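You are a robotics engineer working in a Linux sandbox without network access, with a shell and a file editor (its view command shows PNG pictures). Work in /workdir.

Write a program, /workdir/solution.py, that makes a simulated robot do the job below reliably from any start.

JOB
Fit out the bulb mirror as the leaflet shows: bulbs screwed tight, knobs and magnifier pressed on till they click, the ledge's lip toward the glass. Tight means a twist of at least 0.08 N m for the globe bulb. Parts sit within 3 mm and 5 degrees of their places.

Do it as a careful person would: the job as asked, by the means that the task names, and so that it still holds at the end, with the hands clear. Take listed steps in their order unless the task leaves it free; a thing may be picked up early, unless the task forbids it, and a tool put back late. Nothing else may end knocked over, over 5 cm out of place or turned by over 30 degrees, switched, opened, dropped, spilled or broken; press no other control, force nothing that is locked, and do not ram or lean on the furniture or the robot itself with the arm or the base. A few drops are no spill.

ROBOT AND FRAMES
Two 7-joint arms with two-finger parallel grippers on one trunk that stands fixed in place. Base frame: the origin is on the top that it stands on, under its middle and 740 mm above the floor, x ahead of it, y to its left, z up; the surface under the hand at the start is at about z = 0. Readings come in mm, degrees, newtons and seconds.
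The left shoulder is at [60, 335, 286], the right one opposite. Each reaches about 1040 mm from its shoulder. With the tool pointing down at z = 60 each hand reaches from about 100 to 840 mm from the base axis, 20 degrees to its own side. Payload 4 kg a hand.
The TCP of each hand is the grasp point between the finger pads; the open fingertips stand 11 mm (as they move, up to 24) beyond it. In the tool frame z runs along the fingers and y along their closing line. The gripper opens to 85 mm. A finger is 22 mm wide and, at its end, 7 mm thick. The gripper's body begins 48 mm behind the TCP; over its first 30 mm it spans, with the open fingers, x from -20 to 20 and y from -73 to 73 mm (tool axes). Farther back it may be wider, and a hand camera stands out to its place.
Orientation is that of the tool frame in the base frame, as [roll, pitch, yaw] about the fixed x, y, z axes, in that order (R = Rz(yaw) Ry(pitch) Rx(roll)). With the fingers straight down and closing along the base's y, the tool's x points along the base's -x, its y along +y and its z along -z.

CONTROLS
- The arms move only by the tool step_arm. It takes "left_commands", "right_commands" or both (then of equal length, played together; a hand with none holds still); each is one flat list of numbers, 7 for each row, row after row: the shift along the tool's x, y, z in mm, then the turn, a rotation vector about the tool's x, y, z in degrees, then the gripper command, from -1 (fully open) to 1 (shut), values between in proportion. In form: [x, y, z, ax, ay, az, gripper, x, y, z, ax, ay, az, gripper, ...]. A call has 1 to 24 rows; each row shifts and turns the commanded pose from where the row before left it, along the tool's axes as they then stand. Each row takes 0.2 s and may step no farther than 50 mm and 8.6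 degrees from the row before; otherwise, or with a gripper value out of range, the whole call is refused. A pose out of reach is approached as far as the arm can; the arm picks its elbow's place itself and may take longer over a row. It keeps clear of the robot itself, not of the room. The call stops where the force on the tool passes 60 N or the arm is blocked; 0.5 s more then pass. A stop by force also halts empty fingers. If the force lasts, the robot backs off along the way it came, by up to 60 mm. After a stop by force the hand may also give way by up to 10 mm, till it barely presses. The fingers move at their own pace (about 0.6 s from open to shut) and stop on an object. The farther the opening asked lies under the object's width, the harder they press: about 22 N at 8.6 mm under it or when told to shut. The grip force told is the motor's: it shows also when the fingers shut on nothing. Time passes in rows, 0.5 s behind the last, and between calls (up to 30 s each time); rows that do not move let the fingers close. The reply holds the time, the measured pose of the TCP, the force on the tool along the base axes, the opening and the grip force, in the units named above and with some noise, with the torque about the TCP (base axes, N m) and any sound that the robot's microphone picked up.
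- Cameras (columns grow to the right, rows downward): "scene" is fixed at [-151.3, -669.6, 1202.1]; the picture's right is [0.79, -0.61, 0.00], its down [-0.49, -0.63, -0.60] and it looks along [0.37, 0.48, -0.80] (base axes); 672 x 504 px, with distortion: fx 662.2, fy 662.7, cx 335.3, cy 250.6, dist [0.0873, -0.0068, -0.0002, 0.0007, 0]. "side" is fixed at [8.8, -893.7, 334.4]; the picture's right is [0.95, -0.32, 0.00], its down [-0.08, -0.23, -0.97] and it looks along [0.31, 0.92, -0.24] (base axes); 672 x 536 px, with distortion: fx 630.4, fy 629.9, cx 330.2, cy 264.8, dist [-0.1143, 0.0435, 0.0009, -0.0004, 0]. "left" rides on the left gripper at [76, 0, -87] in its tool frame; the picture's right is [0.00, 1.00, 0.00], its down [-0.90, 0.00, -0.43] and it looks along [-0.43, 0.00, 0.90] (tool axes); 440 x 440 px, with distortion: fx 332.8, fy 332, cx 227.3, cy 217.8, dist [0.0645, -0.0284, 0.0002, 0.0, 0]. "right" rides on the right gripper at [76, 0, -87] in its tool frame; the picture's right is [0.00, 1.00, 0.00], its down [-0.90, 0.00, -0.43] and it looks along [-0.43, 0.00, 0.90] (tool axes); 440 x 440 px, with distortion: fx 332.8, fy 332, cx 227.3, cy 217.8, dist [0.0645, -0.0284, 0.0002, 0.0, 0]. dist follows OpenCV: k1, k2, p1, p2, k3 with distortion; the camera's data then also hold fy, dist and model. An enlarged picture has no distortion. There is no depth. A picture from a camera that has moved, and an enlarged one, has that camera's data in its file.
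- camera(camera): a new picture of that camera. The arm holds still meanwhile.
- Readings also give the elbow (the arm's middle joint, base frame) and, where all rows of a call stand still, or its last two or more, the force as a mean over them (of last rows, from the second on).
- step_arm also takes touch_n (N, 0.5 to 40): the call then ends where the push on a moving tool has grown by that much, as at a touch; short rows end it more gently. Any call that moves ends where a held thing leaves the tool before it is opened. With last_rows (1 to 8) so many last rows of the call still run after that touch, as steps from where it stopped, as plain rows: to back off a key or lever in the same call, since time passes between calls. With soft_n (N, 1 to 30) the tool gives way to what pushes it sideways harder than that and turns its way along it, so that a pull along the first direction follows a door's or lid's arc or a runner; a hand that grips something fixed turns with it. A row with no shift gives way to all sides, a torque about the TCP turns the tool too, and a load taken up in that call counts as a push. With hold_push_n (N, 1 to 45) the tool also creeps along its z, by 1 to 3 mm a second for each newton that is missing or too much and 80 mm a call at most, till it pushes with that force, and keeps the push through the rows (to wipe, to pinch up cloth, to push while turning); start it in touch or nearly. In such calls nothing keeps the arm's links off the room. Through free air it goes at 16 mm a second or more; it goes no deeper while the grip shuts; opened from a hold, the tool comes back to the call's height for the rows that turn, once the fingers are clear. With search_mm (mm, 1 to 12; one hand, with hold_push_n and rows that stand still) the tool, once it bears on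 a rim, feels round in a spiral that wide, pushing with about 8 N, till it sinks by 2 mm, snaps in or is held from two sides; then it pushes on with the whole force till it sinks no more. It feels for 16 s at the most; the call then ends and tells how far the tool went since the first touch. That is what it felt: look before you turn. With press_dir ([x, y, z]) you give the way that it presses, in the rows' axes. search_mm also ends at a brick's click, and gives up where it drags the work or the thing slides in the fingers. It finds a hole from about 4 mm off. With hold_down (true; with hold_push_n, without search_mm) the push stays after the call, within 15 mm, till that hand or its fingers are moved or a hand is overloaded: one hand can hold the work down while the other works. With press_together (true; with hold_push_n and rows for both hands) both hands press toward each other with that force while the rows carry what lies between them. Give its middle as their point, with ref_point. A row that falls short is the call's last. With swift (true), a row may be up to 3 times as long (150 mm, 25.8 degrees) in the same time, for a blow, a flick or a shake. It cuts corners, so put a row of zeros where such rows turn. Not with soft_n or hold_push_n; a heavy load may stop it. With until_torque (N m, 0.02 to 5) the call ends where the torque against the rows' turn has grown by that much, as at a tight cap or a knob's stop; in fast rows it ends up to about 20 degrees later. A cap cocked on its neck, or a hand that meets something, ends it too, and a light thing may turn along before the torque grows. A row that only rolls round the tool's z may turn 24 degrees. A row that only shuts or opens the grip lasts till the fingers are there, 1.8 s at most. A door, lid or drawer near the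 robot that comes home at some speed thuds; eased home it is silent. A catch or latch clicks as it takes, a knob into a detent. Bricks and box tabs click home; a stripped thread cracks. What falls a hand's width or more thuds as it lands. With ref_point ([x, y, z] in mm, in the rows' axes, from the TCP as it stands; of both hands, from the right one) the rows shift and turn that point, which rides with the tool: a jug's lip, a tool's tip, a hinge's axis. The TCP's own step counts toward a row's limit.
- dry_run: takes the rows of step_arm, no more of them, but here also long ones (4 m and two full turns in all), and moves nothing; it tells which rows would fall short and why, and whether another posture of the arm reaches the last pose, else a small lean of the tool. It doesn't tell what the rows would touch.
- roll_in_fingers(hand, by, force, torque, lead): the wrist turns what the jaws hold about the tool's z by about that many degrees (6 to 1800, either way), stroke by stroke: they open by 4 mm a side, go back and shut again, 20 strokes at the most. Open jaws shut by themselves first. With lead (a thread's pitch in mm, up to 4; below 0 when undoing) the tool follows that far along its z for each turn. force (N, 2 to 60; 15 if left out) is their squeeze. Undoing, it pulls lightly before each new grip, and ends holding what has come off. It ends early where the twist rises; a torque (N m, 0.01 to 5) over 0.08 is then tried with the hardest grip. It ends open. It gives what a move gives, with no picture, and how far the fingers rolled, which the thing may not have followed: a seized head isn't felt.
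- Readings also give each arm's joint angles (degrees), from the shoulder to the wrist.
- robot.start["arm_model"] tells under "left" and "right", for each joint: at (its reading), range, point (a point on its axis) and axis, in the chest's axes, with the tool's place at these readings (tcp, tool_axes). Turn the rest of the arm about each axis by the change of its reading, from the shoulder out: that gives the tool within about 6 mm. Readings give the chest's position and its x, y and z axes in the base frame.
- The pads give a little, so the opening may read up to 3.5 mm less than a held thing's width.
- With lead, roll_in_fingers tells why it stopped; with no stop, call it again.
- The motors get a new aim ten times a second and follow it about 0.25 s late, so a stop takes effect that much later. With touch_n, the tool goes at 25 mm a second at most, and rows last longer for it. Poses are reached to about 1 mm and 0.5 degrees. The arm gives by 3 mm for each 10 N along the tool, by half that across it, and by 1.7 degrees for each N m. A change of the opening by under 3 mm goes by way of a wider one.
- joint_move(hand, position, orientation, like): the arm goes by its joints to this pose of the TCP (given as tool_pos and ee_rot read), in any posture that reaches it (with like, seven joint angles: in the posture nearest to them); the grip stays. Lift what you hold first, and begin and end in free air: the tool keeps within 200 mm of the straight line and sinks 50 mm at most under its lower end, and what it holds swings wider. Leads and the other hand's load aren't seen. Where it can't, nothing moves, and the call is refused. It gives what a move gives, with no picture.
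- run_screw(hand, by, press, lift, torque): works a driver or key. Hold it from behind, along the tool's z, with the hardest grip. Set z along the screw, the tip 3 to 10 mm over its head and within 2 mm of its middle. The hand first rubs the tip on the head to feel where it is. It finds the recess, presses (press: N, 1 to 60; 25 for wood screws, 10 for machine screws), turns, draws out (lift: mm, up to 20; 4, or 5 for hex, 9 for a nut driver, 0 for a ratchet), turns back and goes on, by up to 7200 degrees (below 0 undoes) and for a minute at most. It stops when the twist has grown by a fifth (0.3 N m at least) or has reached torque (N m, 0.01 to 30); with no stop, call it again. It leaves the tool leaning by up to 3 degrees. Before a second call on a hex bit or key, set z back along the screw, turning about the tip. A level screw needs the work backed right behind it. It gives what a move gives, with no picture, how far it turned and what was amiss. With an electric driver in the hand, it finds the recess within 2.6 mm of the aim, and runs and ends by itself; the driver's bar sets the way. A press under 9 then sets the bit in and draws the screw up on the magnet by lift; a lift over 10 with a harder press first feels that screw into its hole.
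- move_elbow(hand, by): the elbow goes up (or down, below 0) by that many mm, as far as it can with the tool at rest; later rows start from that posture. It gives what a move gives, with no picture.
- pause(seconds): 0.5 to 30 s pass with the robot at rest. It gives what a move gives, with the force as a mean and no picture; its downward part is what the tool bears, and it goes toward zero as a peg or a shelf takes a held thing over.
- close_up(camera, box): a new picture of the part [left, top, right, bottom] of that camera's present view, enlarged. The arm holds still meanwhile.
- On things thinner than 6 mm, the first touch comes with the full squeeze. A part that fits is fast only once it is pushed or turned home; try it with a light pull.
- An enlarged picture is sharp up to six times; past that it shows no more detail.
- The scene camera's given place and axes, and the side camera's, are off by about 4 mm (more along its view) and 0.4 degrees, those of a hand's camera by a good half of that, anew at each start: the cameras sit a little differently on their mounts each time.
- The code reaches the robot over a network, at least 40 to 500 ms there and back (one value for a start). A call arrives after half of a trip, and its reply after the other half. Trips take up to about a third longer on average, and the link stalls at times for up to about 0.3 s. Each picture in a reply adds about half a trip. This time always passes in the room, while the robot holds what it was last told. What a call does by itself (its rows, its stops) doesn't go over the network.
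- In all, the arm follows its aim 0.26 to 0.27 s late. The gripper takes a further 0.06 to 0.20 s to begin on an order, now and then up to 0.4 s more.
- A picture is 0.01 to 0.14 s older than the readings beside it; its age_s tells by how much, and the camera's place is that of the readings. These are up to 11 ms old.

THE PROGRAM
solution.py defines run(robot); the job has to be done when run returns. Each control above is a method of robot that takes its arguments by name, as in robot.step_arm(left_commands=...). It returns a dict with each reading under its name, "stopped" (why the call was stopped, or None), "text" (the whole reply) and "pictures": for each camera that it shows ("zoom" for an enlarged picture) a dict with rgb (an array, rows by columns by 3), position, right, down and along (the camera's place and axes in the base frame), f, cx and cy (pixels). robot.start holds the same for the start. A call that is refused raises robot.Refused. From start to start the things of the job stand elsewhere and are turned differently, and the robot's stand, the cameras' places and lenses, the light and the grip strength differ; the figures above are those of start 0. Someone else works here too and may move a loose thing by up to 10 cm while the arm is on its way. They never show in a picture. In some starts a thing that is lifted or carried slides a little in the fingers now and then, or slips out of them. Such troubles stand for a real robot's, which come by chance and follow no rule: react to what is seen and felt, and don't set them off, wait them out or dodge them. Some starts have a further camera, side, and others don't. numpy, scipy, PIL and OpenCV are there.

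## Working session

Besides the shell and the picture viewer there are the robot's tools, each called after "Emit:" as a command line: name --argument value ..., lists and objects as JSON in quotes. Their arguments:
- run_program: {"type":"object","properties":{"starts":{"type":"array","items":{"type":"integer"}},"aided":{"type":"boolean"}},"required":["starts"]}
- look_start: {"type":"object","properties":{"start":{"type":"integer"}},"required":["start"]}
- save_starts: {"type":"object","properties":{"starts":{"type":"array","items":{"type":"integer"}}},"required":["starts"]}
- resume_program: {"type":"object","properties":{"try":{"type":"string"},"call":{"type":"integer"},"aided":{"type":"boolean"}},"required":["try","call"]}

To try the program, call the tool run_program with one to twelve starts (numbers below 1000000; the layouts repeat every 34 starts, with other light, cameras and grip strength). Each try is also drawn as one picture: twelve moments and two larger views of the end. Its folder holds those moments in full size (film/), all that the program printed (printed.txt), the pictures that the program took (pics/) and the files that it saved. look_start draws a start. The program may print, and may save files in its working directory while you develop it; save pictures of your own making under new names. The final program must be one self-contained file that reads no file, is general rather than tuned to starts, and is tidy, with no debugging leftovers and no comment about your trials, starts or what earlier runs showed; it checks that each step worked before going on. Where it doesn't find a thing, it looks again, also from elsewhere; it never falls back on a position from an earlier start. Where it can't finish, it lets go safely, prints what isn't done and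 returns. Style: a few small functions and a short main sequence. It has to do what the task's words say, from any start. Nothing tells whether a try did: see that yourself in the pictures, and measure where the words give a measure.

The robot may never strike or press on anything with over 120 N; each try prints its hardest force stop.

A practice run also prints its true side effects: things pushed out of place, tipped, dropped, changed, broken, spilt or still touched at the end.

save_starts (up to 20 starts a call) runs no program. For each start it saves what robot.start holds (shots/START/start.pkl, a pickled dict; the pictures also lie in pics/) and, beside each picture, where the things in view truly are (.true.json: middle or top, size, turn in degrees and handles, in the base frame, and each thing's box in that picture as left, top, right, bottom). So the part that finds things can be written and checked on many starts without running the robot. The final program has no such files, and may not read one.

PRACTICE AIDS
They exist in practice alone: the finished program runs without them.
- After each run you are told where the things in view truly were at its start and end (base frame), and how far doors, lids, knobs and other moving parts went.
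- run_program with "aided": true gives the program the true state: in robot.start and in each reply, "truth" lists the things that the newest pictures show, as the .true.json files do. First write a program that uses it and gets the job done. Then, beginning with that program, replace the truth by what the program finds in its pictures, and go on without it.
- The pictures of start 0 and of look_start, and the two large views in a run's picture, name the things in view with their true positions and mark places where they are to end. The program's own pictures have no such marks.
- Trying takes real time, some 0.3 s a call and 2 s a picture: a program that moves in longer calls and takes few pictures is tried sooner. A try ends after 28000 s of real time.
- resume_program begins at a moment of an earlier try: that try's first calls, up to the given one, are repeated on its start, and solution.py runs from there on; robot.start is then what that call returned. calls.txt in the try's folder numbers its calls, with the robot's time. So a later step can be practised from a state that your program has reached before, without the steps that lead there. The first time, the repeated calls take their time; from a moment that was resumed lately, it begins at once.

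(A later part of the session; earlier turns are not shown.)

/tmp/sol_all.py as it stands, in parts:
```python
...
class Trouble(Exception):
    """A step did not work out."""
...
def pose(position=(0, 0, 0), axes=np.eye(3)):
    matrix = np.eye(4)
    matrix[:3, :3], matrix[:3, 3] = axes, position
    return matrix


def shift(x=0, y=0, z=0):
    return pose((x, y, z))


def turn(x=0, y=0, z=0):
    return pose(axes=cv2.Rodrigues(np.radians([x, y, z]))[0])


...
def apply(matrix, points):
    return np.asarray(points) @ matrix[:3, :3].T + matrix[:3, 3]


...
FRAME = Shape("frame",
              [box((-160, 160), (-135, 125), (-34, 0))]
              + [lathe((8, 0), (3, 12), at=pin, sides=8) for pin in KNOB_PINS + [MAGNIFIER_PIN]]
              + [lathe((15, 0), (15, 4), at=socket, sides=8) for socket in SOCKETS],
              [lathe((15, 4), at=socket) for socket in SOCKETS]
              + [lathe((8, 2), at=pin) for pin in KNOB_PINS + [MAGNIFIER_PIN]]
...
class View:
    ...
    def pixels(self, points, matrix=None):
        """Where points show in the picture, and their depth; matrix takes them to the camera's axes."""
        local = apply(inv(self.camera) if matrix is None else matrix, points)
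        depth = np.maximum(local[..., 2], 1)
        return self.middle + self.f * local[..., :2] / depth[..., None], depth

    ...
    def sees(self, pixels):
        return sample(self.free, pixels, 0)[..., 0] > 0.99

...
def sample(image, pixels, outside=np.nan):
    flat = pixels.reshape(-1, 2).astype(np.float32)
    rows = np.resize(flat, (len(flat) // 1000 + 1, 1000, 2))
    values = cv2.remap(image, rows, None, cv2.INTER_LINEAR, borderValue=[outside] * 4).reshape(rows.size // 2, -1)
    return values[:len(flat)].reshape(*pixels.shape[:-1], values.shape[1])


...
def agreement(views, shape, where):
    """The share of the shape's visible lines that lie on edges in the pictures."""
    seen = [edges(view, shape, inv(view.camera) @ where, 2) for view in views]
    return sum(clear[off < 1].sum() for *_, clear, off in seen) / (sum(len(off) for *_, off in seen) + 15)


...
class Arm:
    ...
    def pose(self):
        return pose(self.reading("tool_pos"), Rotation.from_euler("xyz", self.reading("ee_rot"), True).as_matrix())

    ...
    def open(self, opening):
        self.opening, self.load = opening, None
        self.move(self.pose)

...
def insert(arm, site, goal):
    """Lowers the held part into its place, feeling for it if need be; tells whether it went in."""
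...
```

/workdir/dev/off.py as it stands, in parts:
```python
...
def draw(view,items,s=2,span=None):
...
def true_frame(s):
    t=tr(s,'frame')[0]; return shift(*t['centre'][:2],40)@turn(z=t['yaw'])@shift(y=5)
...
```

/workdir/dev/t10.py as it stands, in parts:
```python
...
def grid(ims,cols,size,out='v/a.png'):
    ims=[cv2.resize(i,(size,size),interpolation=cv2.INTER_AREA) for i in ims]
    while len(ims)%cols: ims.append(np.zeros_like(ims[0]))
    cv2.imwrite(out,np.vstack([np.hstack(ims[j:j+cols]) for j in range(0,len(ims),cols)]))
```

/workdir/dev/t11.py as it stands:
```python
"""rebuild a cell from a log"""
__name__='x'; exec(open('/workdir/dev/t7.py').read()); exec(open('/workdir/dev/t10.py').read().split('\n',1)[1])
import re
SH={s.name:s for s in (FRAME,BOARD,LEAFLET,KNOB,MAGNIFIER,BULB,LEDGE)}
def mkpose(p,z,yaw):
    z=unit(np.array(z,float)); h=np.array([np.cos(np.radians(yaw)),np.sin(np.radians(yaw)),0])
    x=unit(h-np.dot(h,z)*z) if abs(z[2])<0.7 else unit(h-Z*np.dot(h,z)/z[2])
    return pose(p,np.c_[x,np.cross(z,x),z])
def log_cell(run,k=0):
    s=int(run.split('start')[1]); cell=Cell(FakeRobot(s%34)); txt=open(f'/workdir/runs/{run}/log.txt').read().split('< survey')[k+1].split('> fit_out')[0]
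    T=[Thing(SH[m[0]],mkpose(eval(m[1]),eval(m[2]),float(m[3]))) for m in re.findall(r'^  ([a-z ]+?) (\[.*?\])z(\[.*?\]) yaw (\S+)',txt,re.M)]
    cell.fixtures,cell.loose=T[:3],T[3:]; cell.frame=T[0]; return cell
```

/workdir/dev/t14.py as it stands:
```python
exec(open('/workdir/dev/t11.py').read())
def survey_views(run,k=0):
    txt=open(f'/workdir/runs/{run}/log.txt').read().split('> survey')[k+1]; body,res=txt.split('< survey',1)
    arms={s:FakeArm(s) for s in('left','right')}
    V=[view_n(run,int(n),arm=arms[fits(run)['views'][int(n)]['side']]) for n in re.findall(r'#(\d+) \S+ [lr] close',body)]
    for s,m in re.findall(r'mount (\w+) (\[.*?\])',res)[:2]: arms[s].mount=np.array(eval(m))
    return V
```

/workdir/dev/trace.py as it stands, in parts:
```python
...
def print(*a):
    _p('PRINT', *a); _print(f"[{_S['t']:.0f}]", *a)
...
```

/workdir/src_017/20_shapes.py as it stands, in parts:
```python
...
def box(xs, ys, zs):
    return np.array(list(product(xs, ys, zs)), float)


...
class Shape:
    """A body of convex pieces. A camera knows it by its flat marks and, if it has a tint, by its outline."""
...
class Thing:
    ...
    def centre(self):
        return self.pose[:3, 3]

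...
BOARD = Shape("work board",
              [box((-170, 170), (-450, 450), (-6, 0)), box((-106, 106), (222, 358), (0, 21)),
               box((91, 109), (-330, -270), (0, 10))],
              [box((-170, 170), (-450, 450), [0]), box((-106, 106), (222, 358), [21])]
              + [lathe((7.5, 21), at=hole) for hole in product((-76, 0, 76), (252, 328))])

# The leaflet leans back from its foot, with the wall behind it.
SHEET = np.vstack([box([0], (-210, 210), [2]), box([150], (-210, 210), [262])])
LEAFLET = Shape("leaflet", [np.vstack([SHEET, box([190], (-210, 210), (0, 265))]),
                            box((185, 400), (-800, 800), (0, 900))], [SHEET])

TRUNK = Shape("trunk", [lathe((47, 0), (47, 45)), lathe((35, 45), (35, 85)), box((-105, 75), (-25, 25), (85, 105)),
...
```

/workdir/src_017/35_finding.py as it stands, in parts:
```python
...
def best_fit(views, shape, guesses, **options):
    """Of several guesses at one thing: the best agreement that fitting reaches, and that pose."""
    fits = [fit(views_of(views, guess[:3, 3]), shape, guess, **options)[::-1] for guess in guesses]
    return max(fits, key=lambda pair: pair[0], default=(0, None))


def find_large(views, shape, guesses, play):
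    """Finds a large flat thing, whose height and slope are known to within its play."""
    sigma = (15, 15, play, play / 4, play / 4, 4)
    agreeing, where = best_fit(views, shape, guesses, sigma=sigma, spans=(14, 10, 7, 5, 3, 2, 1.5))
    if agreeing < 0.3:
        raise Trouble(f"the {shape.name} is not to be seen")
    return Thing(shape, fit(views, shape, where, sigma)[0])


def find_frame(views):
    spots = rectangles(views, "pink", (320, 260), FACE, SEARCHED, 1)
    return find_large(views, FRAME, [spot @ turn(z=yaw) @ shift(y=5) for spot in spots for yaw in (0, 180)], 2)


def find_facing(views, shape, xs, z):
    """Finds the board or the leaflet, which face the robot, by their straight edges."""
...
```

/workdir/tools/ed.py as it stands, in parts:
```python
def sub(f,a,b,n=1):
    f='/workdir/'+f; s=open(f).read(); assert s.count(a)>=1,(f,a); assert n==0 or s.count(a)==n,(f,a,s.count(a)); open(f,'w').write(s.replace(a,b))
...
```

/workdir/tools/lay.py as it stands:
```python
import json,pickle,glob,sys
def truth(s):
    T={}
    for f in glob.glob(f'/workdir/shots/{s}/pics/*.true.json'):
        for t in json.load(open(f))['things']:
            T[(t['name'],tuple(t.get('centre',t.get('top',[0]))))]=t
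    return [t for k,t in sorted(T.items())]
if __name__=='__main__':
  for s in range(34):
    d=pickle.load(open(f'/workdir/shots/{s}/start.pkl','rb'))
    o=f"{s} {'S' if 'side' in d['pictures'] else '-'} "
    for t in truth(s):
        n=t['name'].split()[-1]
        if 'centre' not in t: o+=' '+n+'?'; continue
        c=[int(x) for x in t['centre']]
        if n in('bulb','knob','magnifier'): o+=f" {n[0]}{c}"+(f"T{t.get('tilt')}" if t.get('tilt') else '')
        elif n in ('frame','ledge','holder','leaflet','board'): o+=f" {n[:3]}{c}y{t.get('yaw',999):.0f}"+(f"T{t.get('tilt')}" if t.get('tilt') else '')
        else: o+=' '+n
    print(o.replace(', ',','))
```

View /workdir/v/a.png

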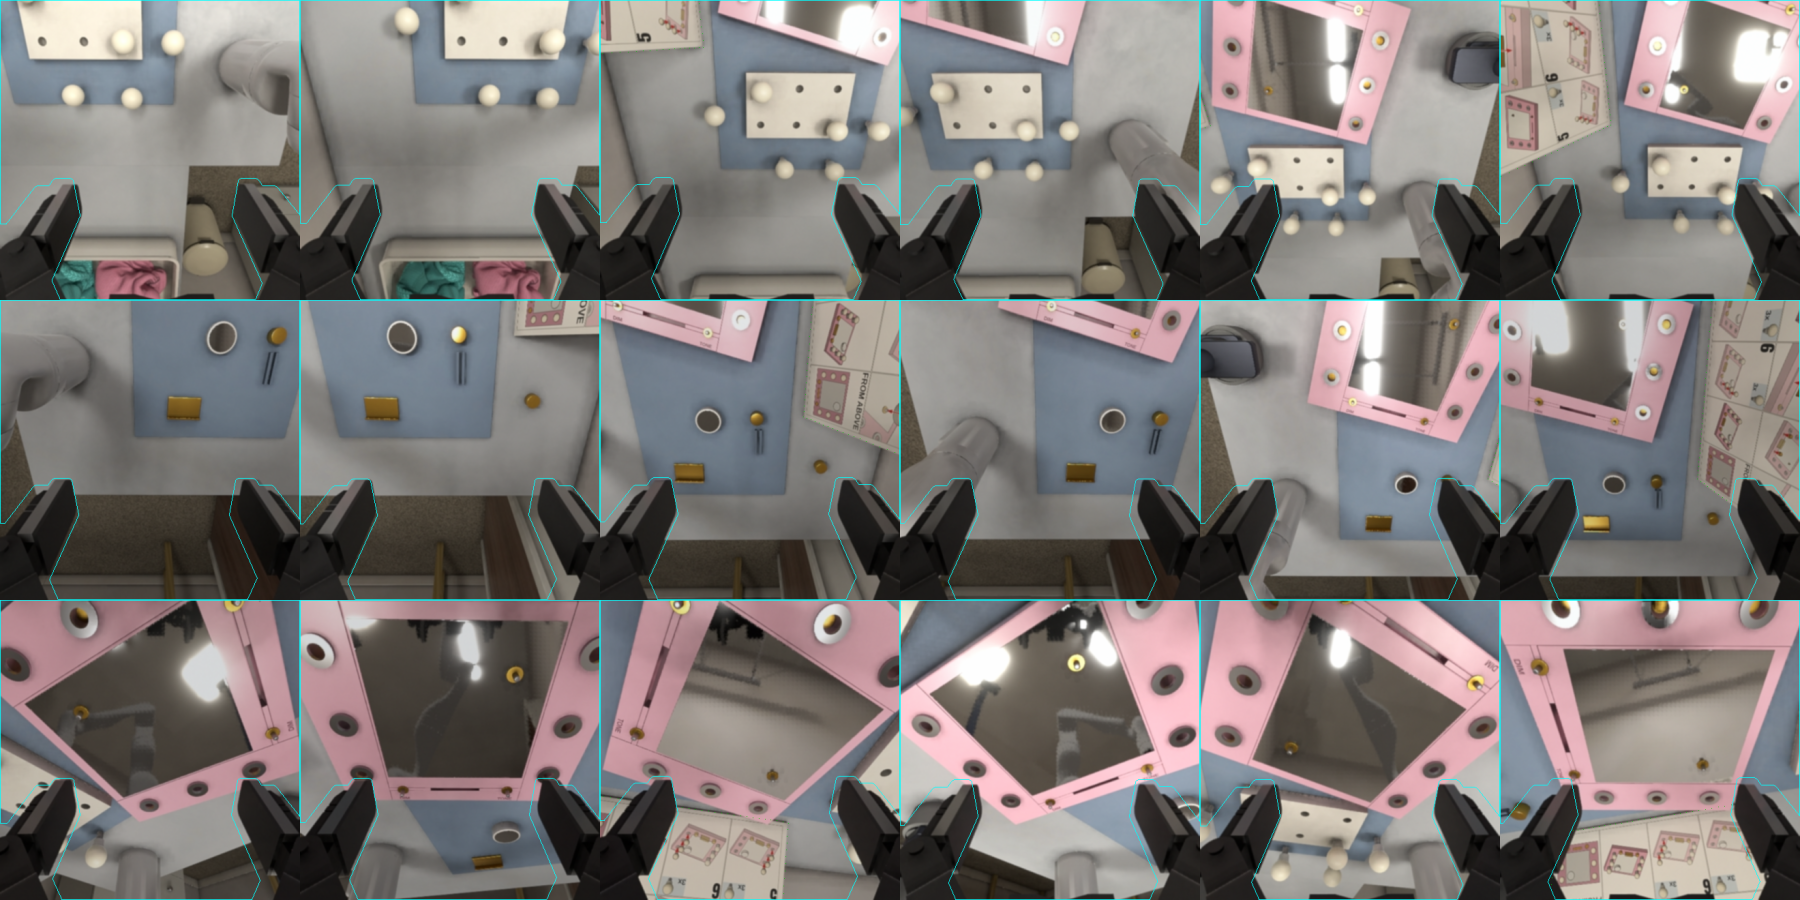

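```bash
cd /workdir && cat > dev/t21.py <<'E'
exec(open('/workdir/dev/t14.py').read())
ims=[]
for run in ('018_start117','018_start120','018_start104'):
    V=survey_views(run,0); s=int(run.split('start')[1])
    t=tr(s,'leaflet')[0]
    T=shift(t['centre'][0]-96.5,t['centre'][1],3.5)@turn(z=t['yaw']+90)
    u,v=np.meshgrid(np.arange(250,-250,-1.),np.arange(330,-40,-1.))
    P=apply(T,np.dstack([v*0.5,u,2+v*0.866]))
    acc=0;n=0
    for w in V:
        px,d=w.pixels(P); ok=w.sees(px)&(d>50); c=sample(w.tints['any'],px,0); acc=acc+c*ok[...,None]; n=n+ok
    im=(acc/np.maximum(n,1)[...,None])[...,::-1].astype(np.uint8).copy()
    for y in (-210,-105,0,105,210): cv2.line(im,(250-y,355),(250-y,370),(0,255,0))
    for h in (0,150,300): cv2.line(im,(0,330-h),(15,330-h),(0,255,0))
    ims.append(im)
cv2.imwrite('v/a.png',np.hstack(ims))
E
python3 dev/t21.py
```

```text
(no output)
```

View /workdir/v/a.png

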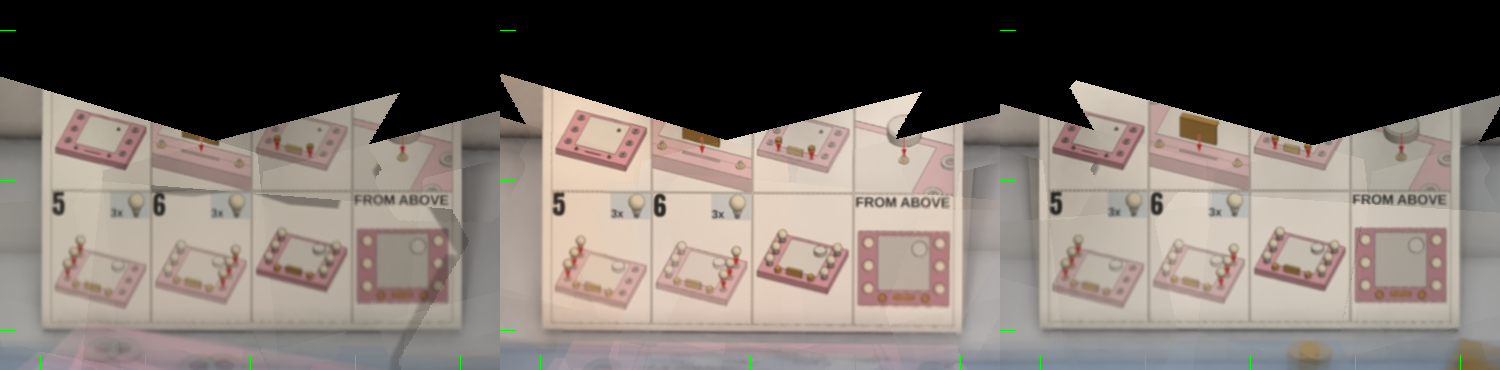

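```bash
cd /workdir && cp -r src src_018 && python3 - <<'E'
import sys; sys.path.insert(0,'tools')
from ed import sub,func
sub('src/20_shapes.py','''# The leaflet leans back from its foot, with the wall behind it.
SHEET = np.vstack([box([0], (-210, 210), [2]), box([150], (-210, 210), [262])])
LEAFLET = Shape("leaflet", [np.vstack([SHEET, box([190], (-210, 210), (0, 265))]),
                            box((185, 400), (-800, 800), (0, 900))], [SHEET])
''','''# The leaflet leans back from its foot, with the wall behind it. It is ruled into panels.
SHEET, *PANELS = [apply(shift(z=4.5) @ turn(y=-60), box(up, across, [0])) for up, across in
                  [((0, 300), (-210, 210))] + [((9, 140), (y, y + 100.5)) for y in (-201, -100.5, 0, 100.5)]]
LEAFLET = Shape("leaflet", [np.vstack([SHEET, box((0, 190), (-210, 210), [0]), box([190], (-210, 210), [265])]),
                            box((185, 400), (-800, 800), (0, 900))], [SHEET, *PANELS])
''')
sub('src/35_finding.py','''    agreeing, where = best_fit(views, shape, guesses, sigma=sigma, spans=(14, 10, 7, 5, 3, 2, 1.5))
    if agreeing < 0.3:
        raise Trouble(f"the {shape.name} is not to be seen")
''','''    fits = [fit(views, shape, guess, sigma, (14, 10, 7, 5, 3, 2, 1.5)) for guess in guesses]
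    where, agreeing = max(fits, key=lambda pair: pair[1], default=(None, 0))
    if agreeing < 0.25:
        raise Trouble(f"the {shape.name} is not to be seen")
''')
E
cat > dev/t22.py <<'E'
"""fixtures on stored surveys"""
exec(open('/workdir/dev/t14.py').read())
_fit=fit; LOG=[]
def fit(views,shape,guess,*a,**k):
    r=_fit(views,shape,guess,*a,**k); LOG.append((shape.name,r[0][:2,3].round(0),round(r[1],2))); return r
for pat in sys.argv[2:]:
  for d in sorted(glob.glob('/workdir/runs/'+pat)):
    run=os.path.basename(d); s=int(run.split('start')[1])
    if not os.path.exists(d+'/trace.pkl'): continue
    n=open(d+'/log.txt').read().count('< survey cpu')
    for k in range(min(n,int(sys.argv[1]))):
        try: V=survey_views(run,k)
        except Exception as e: print(run,k,'x',e); continue
        t=tr(s,'leaflet')[0]; t0=time.time(); LOG.clear()
        try:
            L=find_facing(V,LEAFLET,(420,680),0); B=find_facing(V,BOARD,(220,480),6); F=find_frame(V)
        except Trouble as e: print(run,k,e,LOG); continue
        e=L.centre[:2]-[t['centre'][0]-96.5,t['centre'][1]]
        A=lambda n:[a for m,p,a in LOG if m==n]
        print(run,k,'leaflet err',e.round(1),'yaw',round(np.degrees(np.arctan2(L.pose[1,0],L.pose[0,0]))-t['yaw']-90,1),A('leaflet'),'board',B.centre[:2].round(0),A('work board'),'frame',(F.centre-true_frame(s)[:3,3]).round(1),A('frame'),round(time.time()-t0),'s',flush=True)
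E
(timeout 560 python3 dev/t22.py 2 '018*' > /tmp/a.txt &  timeout 560 python3 dev/t22.py 1 '016*' '017*' > /tmp/b.txt; wait); cat /tmp/a.txt /tmp/b.txt | sed 's/np.float64//g; s/[()]//g'
```

```text
018_start104 0 leaflet err [-3.  -0.4] yaw 0.0 [np.float320.69, np.float320.58, np.float320.57, np.float320.42, np.float320.66] board [364.  56.] [np.float320.88, np.float320.28, np.float320.32, np.float320.39, np.float320.88] frame [ 0.   0.4 -0.4] [np.float320.9, np.float320.14, np.float320.9] 27 s
018_start109 0 leaflet err [-1.8 -2.1] yaw 0.1 [np.float320.66, np.float320.44, np.float320.4, np.float320.49, np.float320.67] board [365.  54.] [np.float320.89, np.float320.35, np.float320.32, np.float320.27, np.float320.89] frame [ 1.2 -0.4 -0.3] [np.float320.89, np.float320.27, np.float320.89] 20 s
018_start109 1 leaflet err [-2.7 -1.9] yaw -0.1 [np.float320.65, np.float320.45, np.float320.46, np.float320.47, np.float320.63] board [365.  54.] [np.float320.9, np.float320.35, np.float320.31, np.float320.29, np.float320.9] frame [ 1.2 -0.6 -0.3] [np.float320.74, np.float320.2, np.float320.73] 20 s
018_start114 0 leaflet err [-5.3 -1.8] yaw -0.2 [np.float320.63, np.float320.46, np.float320.51, np.float320.39, np.float320.64] board [362. -45.] [np.float320.86, np.float320.34, np.float320.28, np.float320.86, np.float320.86] frame [-0.4 -0.4 -0.3] [np.float320.25, np.float320.87, np.float320.87] 23 s
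018_start117 0 leaflet err [1.7 0.2] yaw -0.1 [np.float320.58, np.float320.52, np.float320.49, np.float320.8, np.float320.8] board [361. -40.] [np.float320.76, np.float320.3, np.float320.26, np.float320.29, np.float320.76] frame [ 1.1  0.2 -0.3] [np.float320.27, np.float320.86, np.float320.86] 20 s
018_start117 1 leaflet err [-0.9  1. ] yaw -1.1 [np.float320.59, np.float320.53, np.float320.53, np.float320.26, np.float320.69] board [361. -40.] [np.float320.76, np.float320.26, np.float320.32, np.float320.28, np.float320.76] frame [ 1.1  0.1 -0.3] [np.float320.24, np.float320.74, np.float320.74] 27 s
018_start118 0 leaflet err [-2.9  1.8] yaw -0.5 [np.float320.66, np.float320.53, np.float320.54, np.float320.44, np.float320.66] board [364. -45.] [np.float320.85, np.float320.27, np.float320.13, np.float320.85, np.float320.85] frame [ 0.6 -0.  -0.3] [np.float320.22, np.float320.88, np.float320.88] 27 s
018_start118 1 leaflet err [-4.2 -1.8] yaw -0.0 [np.float320.64, np.float320.51, np.float320.53, np.float320.44, np.float320.63] board [364. -46.] [np.float320.84, np.float320.27, np.float320.84, np.float320.13, np.float320.84] frame [ 1.1 -0.2 -0.3] [np.float320.24, np.float320.66, np.float320.66] 19 s
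018_start119 0 leaflet err [-5.3  0.7] yaw -0.3 [np.float320.63, np.float320.51, np.float320.53, np.float320.3, np.float320.63] board [363. -94.] [np.float320.88, np.float320.26, np.float320.3, np.float320.3, np.float320.88] frame [-0.4  0.9 -0.3] [np.float320.24, np.float320.86, np.float320.86] 24 s
018_start119 1 leaflet err [-5.6  0.3] yaw -0.3 [np.float320.63, np.float320.52, np.float320.52, np.float320.34, np.float320.62] board [363. -94.] [np.float320.87, np.float320.32, np.float320.27, np.float320.27, np.float320.87] frame [-0.3  0.7 -0.3] [np.float320.24, np.float320.75, np.float320.75] 25 s
018_start120 0 leaflet err [-4.8 -2.6] yaw -0.8 [np.float320.62, np.float320.44, np.float320.5, np.float320.43, np.float320.61] board [362. -45.] [np.float320.91, np.float320.92, np.float320.27, np.float320.31, np.float320.91] frame [-0.8  0.2 -0.3] [np.float320.27, np.float320.87, np.float320.87] 22 s
018_start120 1 leaflet err [-6.  -2.7] yaw -0.4 [np.float320.66, np.float320.59, np.float320.54, np.float320.41, np.float320.66] board [362. -45.] [np.float320.92, np.float320.92, np.float320.27, np.float320.31, np.float320.92] frame [-0.9  0.2 -0.3] [np.float320.22, np.float320.8, np.float320.8] 26 s
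018_start121 0 leaflet err [-7.  -2.2] yaw 0.3 [np.float320.53, np.float320.41, np.float320.47, np.float320.35, np.float320.53] board [363. -46.] [np.float320.87, np.float320.31, np.float320.31, np.float320.25, np.float320.87] frame [-0.5 -0.2 -0.3] [np.float320.25, np.float320.89, np.float320.88] 25 s
018_start124 0 leaflet err [-4.2  0.8] yaw -0.5 [np.float320.56, np.float320.42, np.float320.44, np.float320.51, np.float320.56] board [314.   5.] [np.float320.88, np.float320.35, np.float320.44, np.float320.28, np.float320.88] frame [ 0.3  0.4 -0.3] [np.float320.88, np.float320.23, np.float320.88] 25 s
018_start125 0 leaflet err [ 1.6 -2.8] yaw 0.2 [np.float320.65, np.float320.44, np.float320.51, np.float320.73, np.float320.73] board [364. -45.] [np.float320.88, np.float320.28, np.float320.88, np.float320.31, np.float320.88] frame [ 0.1 -0.6 -0.4] [np.float320.27, np.float320.89, np.float320.89] 28 s
018_start127 0 leaflet err [-3.8  2.4] yaw -0.4 [np.float320.6, np.float320.4, np.float320.48, np.float320.42, np.float320.59] board [364. 106.] [np.float320.83, np.float320.33, np.float320.5, np.float320.83, np.float320.83] frame [ 0.4  0.8 -0.3] [np.float320.27, np.float320.88, np.float320.88] 23 s
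018_start127 1 leaflet err [-4.   2.2] yaw -0.4 [np.float320.62, np.float320.46, np.float320.52, np.float320.41, np.float320.61] board [364. 106.] [np.float320.85, np.float320.5, np.float320.11, np.float320.33, np.float320.85] frame [ 0.5  0.9 -0.3] [np.float320.14, np.float320.74, np.float320.73] 22 s
018_start149 0 leaflet err [-2.4  1.5] yaw -0.9 [np.float320.7, np.float320.47, np.float320.57, np.float320.36, np.float320.71] board [362.   4.] [np.float320.89, np.float320.3, np.float320.26, np.float320.23, np.float320.89] frame [-0.3 -0.6 -0.3] [np.float320.27, np.float320.87, np.float320.87] 26 s
018_start149 1 leaflet err [-1.1  0.9] yaw -0.7 [np.float320.65, np.float320.46, np.float320.6, np.float320.37, np.float320.75] board [363.   4.] [np.float320.9, np.float320.9, np.float320.31, np.float320.26, np.float320.9] frame [-0.7 -1.2 -2.9] [np.float320.25, np.float320.45, np.float320.48] 22 s
016_start69 0 leaflet err [ 0.6 -1.4] yaw 0.0 [np.float320.5, np.float320.43, np.float320.45, np.float320.79, np.float320.79] board [314.  55.] [np.float320.9, np.float320.37, np.float320.17, np.float320.29, np.float320.9] frame [ 0.7  0.2 -0.3] [np.float320.24, np.float320.87, np.float320.87] 24 s
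016_start71 0 leaflet err [-3.9  2.2] yaw -0.5 [np.float320.64, np.float320.43, np.float320.56, np.float320.49, np.float320.64] board [364. -44.] [np.float320.82, np.float320.32, np.float320.82, np.float320.26, np.float320.82] frame [ 0.6  0.9 -0.3] [np.float320.89, np.float320.26, np.float320.89] 23 s
016_start74 0 leaflet err [-1.  -1.5] yaw 0.1 [np.float320.47, np.float320.4, np.float320.37, np.float320.72, np.float320.8] board [312.   5.] [np.float320.9, np.float320.35, np.float320.29, np.float320.27, np.float320.9] frame [-1.   0.2 -0.3] [np.float320.26, np.float320.88, np.float320.88] 22 s
016_start76 0 leaflet err [-4.3 -1.2] yaw -0.4 [np.float320.64, np.float320.51, np.float320.57, np.float320.45, np.float320.64] board [363. -95.] [np.float320.87, np.float320.26, np.float320.34, np.float320.3, np.float320.87] frame [ 0.  -0.2 -0.3] [np.float320.3, np.float320.87, np.float320.87] 24 s
016_start78 0 leaflet err [-5.3 -3.8] yaw -0.4 [np.float320.65, np.float320.52, np.float320.54, np.float320.28, np.float320.64] board [362. 104.] [np.float320.89, np.float320.17, np.float320.3, np.float320.3, np.float320.89] frame [-0.8 -0.7 -0.3] [np.float320.25, np.float320.88, np.float320.88] 20 s
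016_start81 0 leaflet err [-5.1 -1.4] yaw -0.6 [np.float320.59, np.float320.45, np.float320.52, np.float320.35, np.float320.59] board [362.   5.] [np.float320.87, np.float320.26, np.float320.22, np.float320.32, np.float320.87] frame [-0.7  0.1 -0.3] [np.float320.24, np.float320.87, np.float320.87] 26 s
016_start82 0 leaflet err [2.1 5.1] yaw -0.3 [np.float320.64, np.float320.52, np.float320.49, np.float320.5, np.float320.78] board [332. -37.] [np.float320.88, np.float320.29, np.float320.28, np.float320.13, np.float320.88] frame [ 0.3 -0.3 -0.4] [np.float320.89, np.float320.29, np.float320.89] 25 s
016_start88 0 leaflet err [-3.4  2.7] yaw -1.0 [np.float320.63, np.float320.4, np.float320.45, np.float320.44, np.float320.63] board [363. -45.] [np.float320.85, np.float320.34, np.float320.27, np.float320.85, np.float320.85] frame [-1.   0.3 -0.3] [np.float320.9, np.float320.27, np.float320.9] 22 s
016_start89 0 leaflet err [0.3 0.1] yaw -0.1 [np.float320.71, np.float320.59, np.float320.61, np.float320.85, np.float320.85] board [363. -45.] [np.float320.89, np.float320.27, np.float320.32, np.float320.89, np.float320.89] frame [-0.1  0.5 -0.3] [np.float320.27, np.float320.89, np.float320.89] 18 s
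016_start92 0 leaflet err [1.1 2. ] yaw 0.3 [np.float320.7, np.float320.56, np.float320.55, np.float320.8, np.float320.8] board [361.  32.] [np.float320.81, np.float320.81, np.float320.34, np.float320.3, np.float320.81] frame [ 0.6  1.1 -0.3] [np.float320.25, np.float320.87, np.float320.86] 26 s
016_start94 0 leaflet err [-4.8  1.8] yaw -0.5 [np.float320.67, np.float320.5, np.float320.47, np.float320.47, np.float320.67] board [363.   5.] [np.float320.85, np.float320.26, np.float320.33, np.float320.29, np.float320.85] frame [-0.9  0.1 -0.4] [np.float320.9, np.float320.27, np.float320.9] 25 s
016_start97 0 leaflet err [-4.5  0.9] yaw -0.1 [np.float320.65, np.float320.51, np.float320.55, np.float320.35, np.float320.66] board [363. -44.] [np.float320.87, np.float320.26, np.float320.48, np.float320.32, np.float320.87] frame [-0.2  0.7 -0.4] [np.float320.87, np.float320.26, np.float320.87] 24 s
017_start102 0 leaflet err [-4.1 -2.1] yaw 0.1 [np.float320.67, np.float320.5, np.float320.54, np.float320.36, np.float320.67] board [351. -31.] [np.float320.86, np.float320.3, np.float320.31, np.float320.28, np.float320.86] frame [ 0.5 -0.8 -0.4] [np.float320.27, np.float320.91, np.float320.91] 26 s
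017_start103 0 leaflet err [ 0.1 -0.5] yaw -0.0 [np.float320.46, np.float320.43, np.float320.43, np.float320.81, np.float320.81] board [313.  56.] [np.float320.9, np.float320.37, np.float320.29, np.float320.14, np.float320.9] frame [ 0.1  1.1 -0.4] [np.float320.24, np.float320.88, np.float320.88] 25 s
017_start107 0 leaflet err [ 0.2 -1. ] yaw -0.1 [np.float320.55, np.float320.41, np.float320.42, np.float320.78, np.float320.78] board [313.   6.] [np.float320.87, np.float320.28, np.float320.35, np.float320.29, np.float320.88] frame [-0.8  0.4 -0.3] [np.float320.91, np.float320.28, np.float320.91] 22 s
017_start110 0 leaflet err [-4.6 -0. ] yaw -0.4 [np.float320.59, np.float320.47, np.float320.47, np.float320.54, np.float320.6] board [363. -94.] [np.float320.88, np.float320.88, np.float320.26, np.float320.35, np.float320.88] frame [-0.6  1.  -0.3] [np.float320.22, np.float320.87, np.float320.87] 22 s
017_start111 0 leaflet err [-3.9  3. ] yaw -1.2 [np.float320.63, np.float320.43, np.float320.48, np.float320.51, np.float320.66] board [362. -44.] [np.float320.84, np.float320.35, np.float320.27, np.float320.84, np.float320.84] frame [-1.6  0.5 -0.4] [np.float320.28, np.float320.91, np.float320.91] 23 s
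017_start115 0 leaflet err [-3.8 -1.6] yaw -0.5 [np.float320.62, np.float320.44, np.float320.55, np.float320.35, np.float320.62] board [363.   5.] [np.float320.87, np.float320.28, np.float320.3, np.float320.33, np.float320.87] frame [ 0.1 -0.4 -0.3] [np.float320.25, np.float320.87, np.float320.87] 24 s
017_start116 0 leaflet err [-4.9  4.2] yaw -0.4 [np.float320.62, np.float320.54, np.float320.56, np.float320.48, np.float320.62] board [330. -38.] [np.float320.86, np.float320.3, np.float320.28, np.float320.27, np.float320.87] frame [-0.9 -0.8 -0.4] [np.float320.88, np.float320.29, np.float320.88] 26 s
017_start131 0 leaflet err [-5.3  0.7] yaw -0.0 [np.float320.61, np.float320.49, np.float320.52, np.float320.34, np.float320.6] board [362. -44.] [np.float320.86, np.float320.25, np.float320.47, np.float320.31, np.float320.86] frame [-0.8  0.4 -0.4] [np.float320.87, np.float320.26, np.float320.87] 24 s
```

```bash
cd /workdir && grep -h "^  frame \|^  mount" runs/018_start149/log.txt | cut -c1-100; for d in runs/017* runs/018*; do echo $d $(grep -h "^  frame " $d/log.txt | sed 's/.*,\([0-9.]*\)\]z.*/\1/' | tr '\n' ' ') " | " $(grep -h "fit\[refit_frame\]" $d/log.txt | sed 's/.*ag=\([0-9.]*\).*/\1/' | sort | head -4| tr '\n' ' '); done
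```

```text
  mount left [2.13,0.80,0.56,-0.27,-0.08,0.11]
  mount right [-1.97,-1.14,-1.46,-0.17,-0.02,0.17]
  frame [362.7,4.4,39.7]z[0.00,0.00,1.00] yaw -90.0
  mount left [3.28,1.65,0.70,-0.14,-0.29,-0.01]
  mount right [-2.41,-0.30,-1.07,-0.07,0.03,0.22]
  frame [362.1,3.8,38.0]z[-0.01,0.01,1.00] yaw -90.0
  mount left [1.91,0.80,0.69,-0.27,-0.05,0.14]
  mount right [-2.11,-0.56,-0.94,-0.09,-0.02,0.26]
  frame [362.1,3.8,37.4]z[-0.03,-0.00,1.00] yaw -90.0
  mount left [2.62,1.94,0.55,-0.08,-0.18,0.07]
  mount right [-2.02,-0.33,-1.11,-0.07,-0.02,0.18]
  frame [362.0,3.7,37.9]z[-0.02,0.00,1.00] yaw -90.0
  mount left [2.50,0.68,0.66,-0.29,-0.16,0.02]
  mount right [-2.59,-0.22,-1.00,-0.05,0.05,0.30]
  frame [362.3,3.6,37.2]z[-0.03,0.00,1.00] yaw -90.0
  mount left [1.90,0.62,0.63,-0.30,-0.04,0.17]
  mount right [-1.78,-0.45,-0.97,-0.08,-0.07,0.20]
  frame [362.1,3.6,39.3]z[0.00,0.01,1.00] yaw -90.0
  mount left [2.93,1.38,0.68,-0.17,-0.21,0.02]
  mount right [-1.87,-0.22,-1.17,-0.08,-0.06,0.20]
  frame [362.2,3.3,37.7]z[-0.02,0.00,1.00] yaw -90.0
runs/017_start102 39.6 39.5  |  0.76 0.76 0.76 0.76
runs/017_start103 39.7 39.7 37.9  |  0.62 0.66 0.69 0.77
runs/017_start107 39.6 39.6 39.6  |  0.74 0.75 0.75 0.75
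runs/017_start110 39.6 38.9  |  0.72 0.74 0.74 0.75
runs/017_start111 39.6  |  0.73 0.73 0.75 0.79
runs/017_start115 39.7 37.2 38.7 37.8 37.1 37.8  |  0.67 0.78 0.78 0.80
runs/017_start116 39.6 39.6 39.7  |  0.65 0.66 0.76 0.76
runs/017_start131 39.6 39.6 39.6 39.6  |  0.71 0.73 0.73 0.73
runs/018_start104 39.6  |  0.78 0.79 0.80 0.81
runs/018_start109 39.7 39.7  |  0.70 0.74 0.74 0.76
runs/018_start114 39.7  |  0.79 0.81 0.81 0.81
runs/018_start117 39.7 39.6  |  0.62 0.72 0.73 0.75
runs/018_start118 39.7 39.7  |  0.72 0.72 0.73 0.74
runs/018_start119 39.7 39.7  |  0.74 0.76 0.77 0.78
runs/018_start120 39.7 39.7  |  0.76 0.76 0.80 0.80
runs/018_start121 39.7  |  0.75 0.78 0.78 0.81
runs/018_start124 39.7  |  0.75 0.76 0.81 0.82
runs/018_start125 39.7  |  0.76 0.76 0.77 0.77
runs/018_start127 39.7 39.7  |  0.70 0.72 0.73 0.75
runs/018_start149 39.7 38.0 37.4 37.9 37.2 39.3 37.7  |  0.68 0.74 0.75 0.83
```

```bash
cd /workdir && cat > dev/t20.py <<'E'
exec(open('/workdir/dev/t14.py').read())
run=sys.argv[1]; V=survey_views(run,int(sys.argv[2])); s=int(run.split('start')[1])
F=find_frame(V); print(F.pose, agreement(V,FRAME,F.pose), agreement(V,FRAME,true_frame(s)), fit(V,FRAME,true_frame(s),(3,3,1,.3,.3,1))[::-1])
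grid([draw(v,[(FRAME,F.pose)],2) for v in V[-6:]],3,560)
E
python3 dev/t20.py 018_start149 1
```

```text
[[  0.     1.    -0.03 362.28]
 [ -1.     0.    -0.     3.8 ]
 [ -0.     0.03   1.    37.11]
 [  0.     0.     0.     1.  ]] 0.4763162 0.3637514 (np.float32(0.50465053), array([[  0.  ,   1.  ,   0.  , 362.01],
       [ -1.  ,   0.  ,   0.  ,   3.8 ],
       [  0.  ,  -0.  ,   1.  ,  39.61],
       [  0.  ,   0.  ,   0.  ,   1.  ]]))
```

View /workdir/v/a.png

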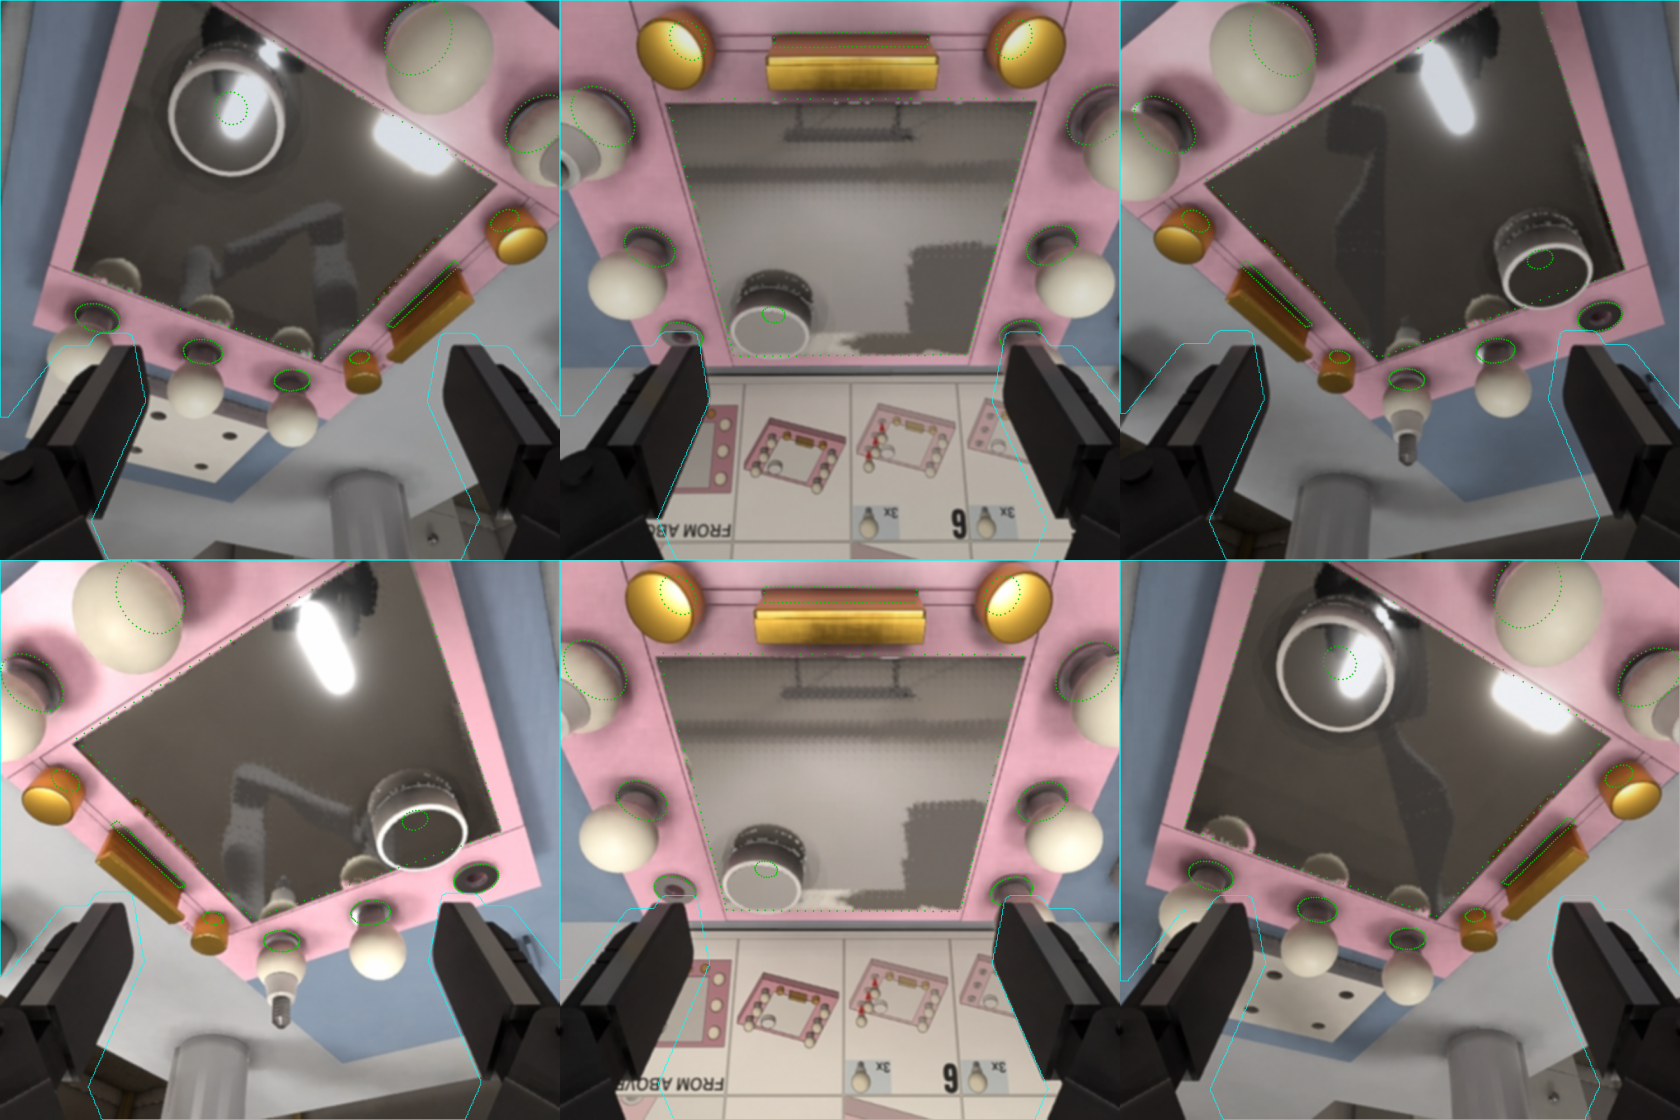

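```bash
cd /workdir && for d in runs/017* runs/018*; do echo $d $(grep -h "fit\[refit_frame\]" $d/log.txt | sed 's/.*true \[[^,]*,[^,]*, \([0-9.]*\)\] yaw \S* \(T[0-9]*\).*/\1\2/' | sort | uniq -c | tr '\n' ' ') "|" $(grep -h "fit\[check\].*bulb" $d/log.txt | sed 's/.*true \[[^,]*,[^,]*, \([0-9.]*\)\] yaw \S* \(T[0-9]*\).*/\1\2/' | tr '\n' ' '); done; python3 - <<'E'
import sys; sys.path.insert(0,'/workdir/tools')
from lay import truth
print([(s,t['centre'],t['tilt'],t['size']) for s in range(34) for t in truth(s) if t['name'].endswith('frame') and (t['tilt'] or t['centre'][2]!=29)])
E
ls runs/018_start149; grep -h "fit\[check\]" runs/018_start124/log.txt | cut -c1-220
```

```text
runs/017_start102 20 28.0T1 | 57.0T1 57.0T1 57.0T1 60.0T1 60.0T1 60.0T1
runs/017_start103 20 29.0T0 | 59.0T0 59.0T0 59.0T0 59.0T0 59.0T0 59.0T0
runs/017_start107 20 28.0T0 | 57.0T0 57.0T0 57.0T0 59.0T0 59.0T0 59.0T0
runs/017_start110 20 29.0T0 | 60.0T0 60.0T0 60.0T0 59.0T0 59.0T0 59.0T0
runs/017_start111 20 28.0T1 | 57.0T1 56.0T1 57.0T1 60.0T1 60.0T1 60.0T1
runs/017_start115 18 29.0T0 | 59.0T0 59.0T0 59.0T0 59.0T0 59.0T0
runs/017_start116 20 28.0T1 | 60.0T1 60.0T1 59.0T1 57.0T1 57.0T1 57.0T1
runs/017_start131 20 29.0T0 | 59.0T0 59.0T0 59.0T0 59.0T0 59.0T0 59.0T0
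runs/018_start104 20 28.0T1 | 58.0T1 59.0T1 57.0T1 58.0T1 59.0T1 58.0T1
runs/018_start109 22 29.0T0 | 59.0T0 59.0T0 59.0T0 59.0T0 59.0T0 59.0T0
runs/018_start114 20 29.0T0 | 59.0T0 59.0T0 59.0T0 59.0T0 59.0T0 59.0T0
runs/018_start117 20 29.0T0 | 59.0T0 59.0T0 59.0T0 60.0T0 59.0T0 59.0T0
runs/018_start118 20 28.0T1 | 60.0T1 59.0T1 60.0T1 57.0T1 57.0T1 57.0T1
runs/018_start119 20 29.0T0 | 59.0T0 59.0T0 59.0T0 59.0T0 59.0T0 59.0T0
runs/018_start120 20 29.0T0 | 59.0T0 59.0T0 59.0T0 59.0T0 59.0T0 59.0T0
runs/018_start121 20 29.0T0 | 59.0T0 59.0T0 59.0T0 59.0T0 59.0T0 59.0T0
runs/018_start124 20 29.0T0 | 59.0T0 59.0T0 59.0T0 59.0T0 59.0T0 59.0T0
runs/018_start125 20 28.0T1 | 59.0T1 59.0T1 59.0T1 57.0T1 57.0T1 57.0T1
runs/018_start127 20 29.0T0 | 60.0T0 59.0T0 60.0T0 59.0T0 59.0T0 59.0T0
runs/018_start149 17 29.0T0 | 59.0T0 59.0T0 59.0T0 59.0T0
[(0, [260.0, -94.0, 28.0], 1, [320.0, 260.0, 46.0]), (2, [285.0, 39.0, 28.0], 1, [320.0, 260.0, 46.0]), (5, [255.0, 17.0, 28.0], 0, [320.0, 260.0, 46.0]), (9, [249.0, -66.0, 28.0], 1, [320.0, 260.0, 46.0]), (14, [236.0, -9.0, 28.0], 1, [320.0, 260.0, 46.0]), (16, [299.0, -12.0, 28.0], 1, [320.0, 260.0, 46.0]), (23, [292.0, -53.0, 28.0], 1, [320.0, 260.0, 46.0]), (26, [250.0, -24.0, 28.0], 1, [320.0, 260.0, 46.0])]
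calls.txt
film
film.png
log.txt
pics
printed.txt
solution.py
trace.pkl
  fit[check] ag=0.81 d=[0.1,0.8,-1.0,0.1,-0.3,0.4] ledge [425.6,-13.9,46.1]z[0.00,-0.01,1.00] T0.3 true [421.0, -14.0, 47.0] yaw 89.0 T1 err [0.1,0.1,-0.9]
  fit[check] ag=0.82 d=[0.6,-0.3,0.4,-0.7,0.4,-0.5] knob [424.3,-89.5,51.7]z[-0.01,0.01,1.00] T0.6 true [424.0, -90.0, 52.0] yaw 149.0 T0 err [0.3,0.5,-0.3]
  fit[check] ag=0.82 d=[-0.5,0.1,0.5,-0.5,0.1,0.9] knob [428.6,60.3,52.1]z[-0.01,0.00,1.00] T0.4 true [428.0, 60.0, 52.0] yaw 86.0 T0 err [0.6,0.3,0.1]
  fit[check] ag=0.89 d=[0.1,-0.5,0.8,-0.3,0.1,-0.2] magnifier [254.2,45.3,51.7]z[-0.00,0.00,1.00] T0.3 true [254.0, 45.0, 51.0] yaw -23.0 T0 err [0.2,0.3,0.7]
  fit[check] ag=0.77 d=[0.1,-0.0,0.3,0.1,0.1,0.0] bulb [308.6,-136.2,75.9]z[0.00,-0.00,1.00] T0.2 true [308.0, -137.0, 59.0] yaw -27.0 T0 err [0.5,0.9,0.9]
  fit[check] ag=0.75 d=[0.0,-0.1,0.1,0.0,-0.0,0.0] bulb [388.3,-138.4,75.6]z[-0.00,-0.00,1.00] T0.1 true [388.0, -139.0, 59.0] yaw -17.0 T0 err [0.3,0.6,0.6]
  fit[check] ag=0.75 d=[1.0,0.4,-0.1,0.0,0.1,0.0] bulb [228.0,-133.3,75.8]z[0.00,0.00,1.00] T0.1 true [228.0, -134.0, 59.0] yaw -42.0 T0 err [-0.0,0.6,0.8]
  fit[check] ag=0.81 d=[-0.6,-0.1,0.5,0.0,0.0,-0.0] bulb [316.0,113.7,75.7]z[0.00,0.00,1.00] T0.1 true [316.0, 114.0, 59.0] yaw 169.0 T0 err [-0.1,-0.3,0.7]
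  fit[check] ag=0.70 d=[-1.0,-1.2,-0.4,0.0,0.0,-0.0] bulb [396.7,111.0,75.5]z[-0.00,-0.00,1.00] T0.1 true [396.0, 111.0, 59.0] yaw 62.0 T0 err [0.7,0.0,0.5]
  fit[check] ag=0.79 d=[-0.0,-0.5,0.5,0.1,0.0,0.0] bulb [236.8,116.3,75.7]z[-0.00,0.00,1.00] T0.0 true [236.0, 116.0, 59.0] yaw 49.0 T0 err [0.8,0.3,0.7]
```

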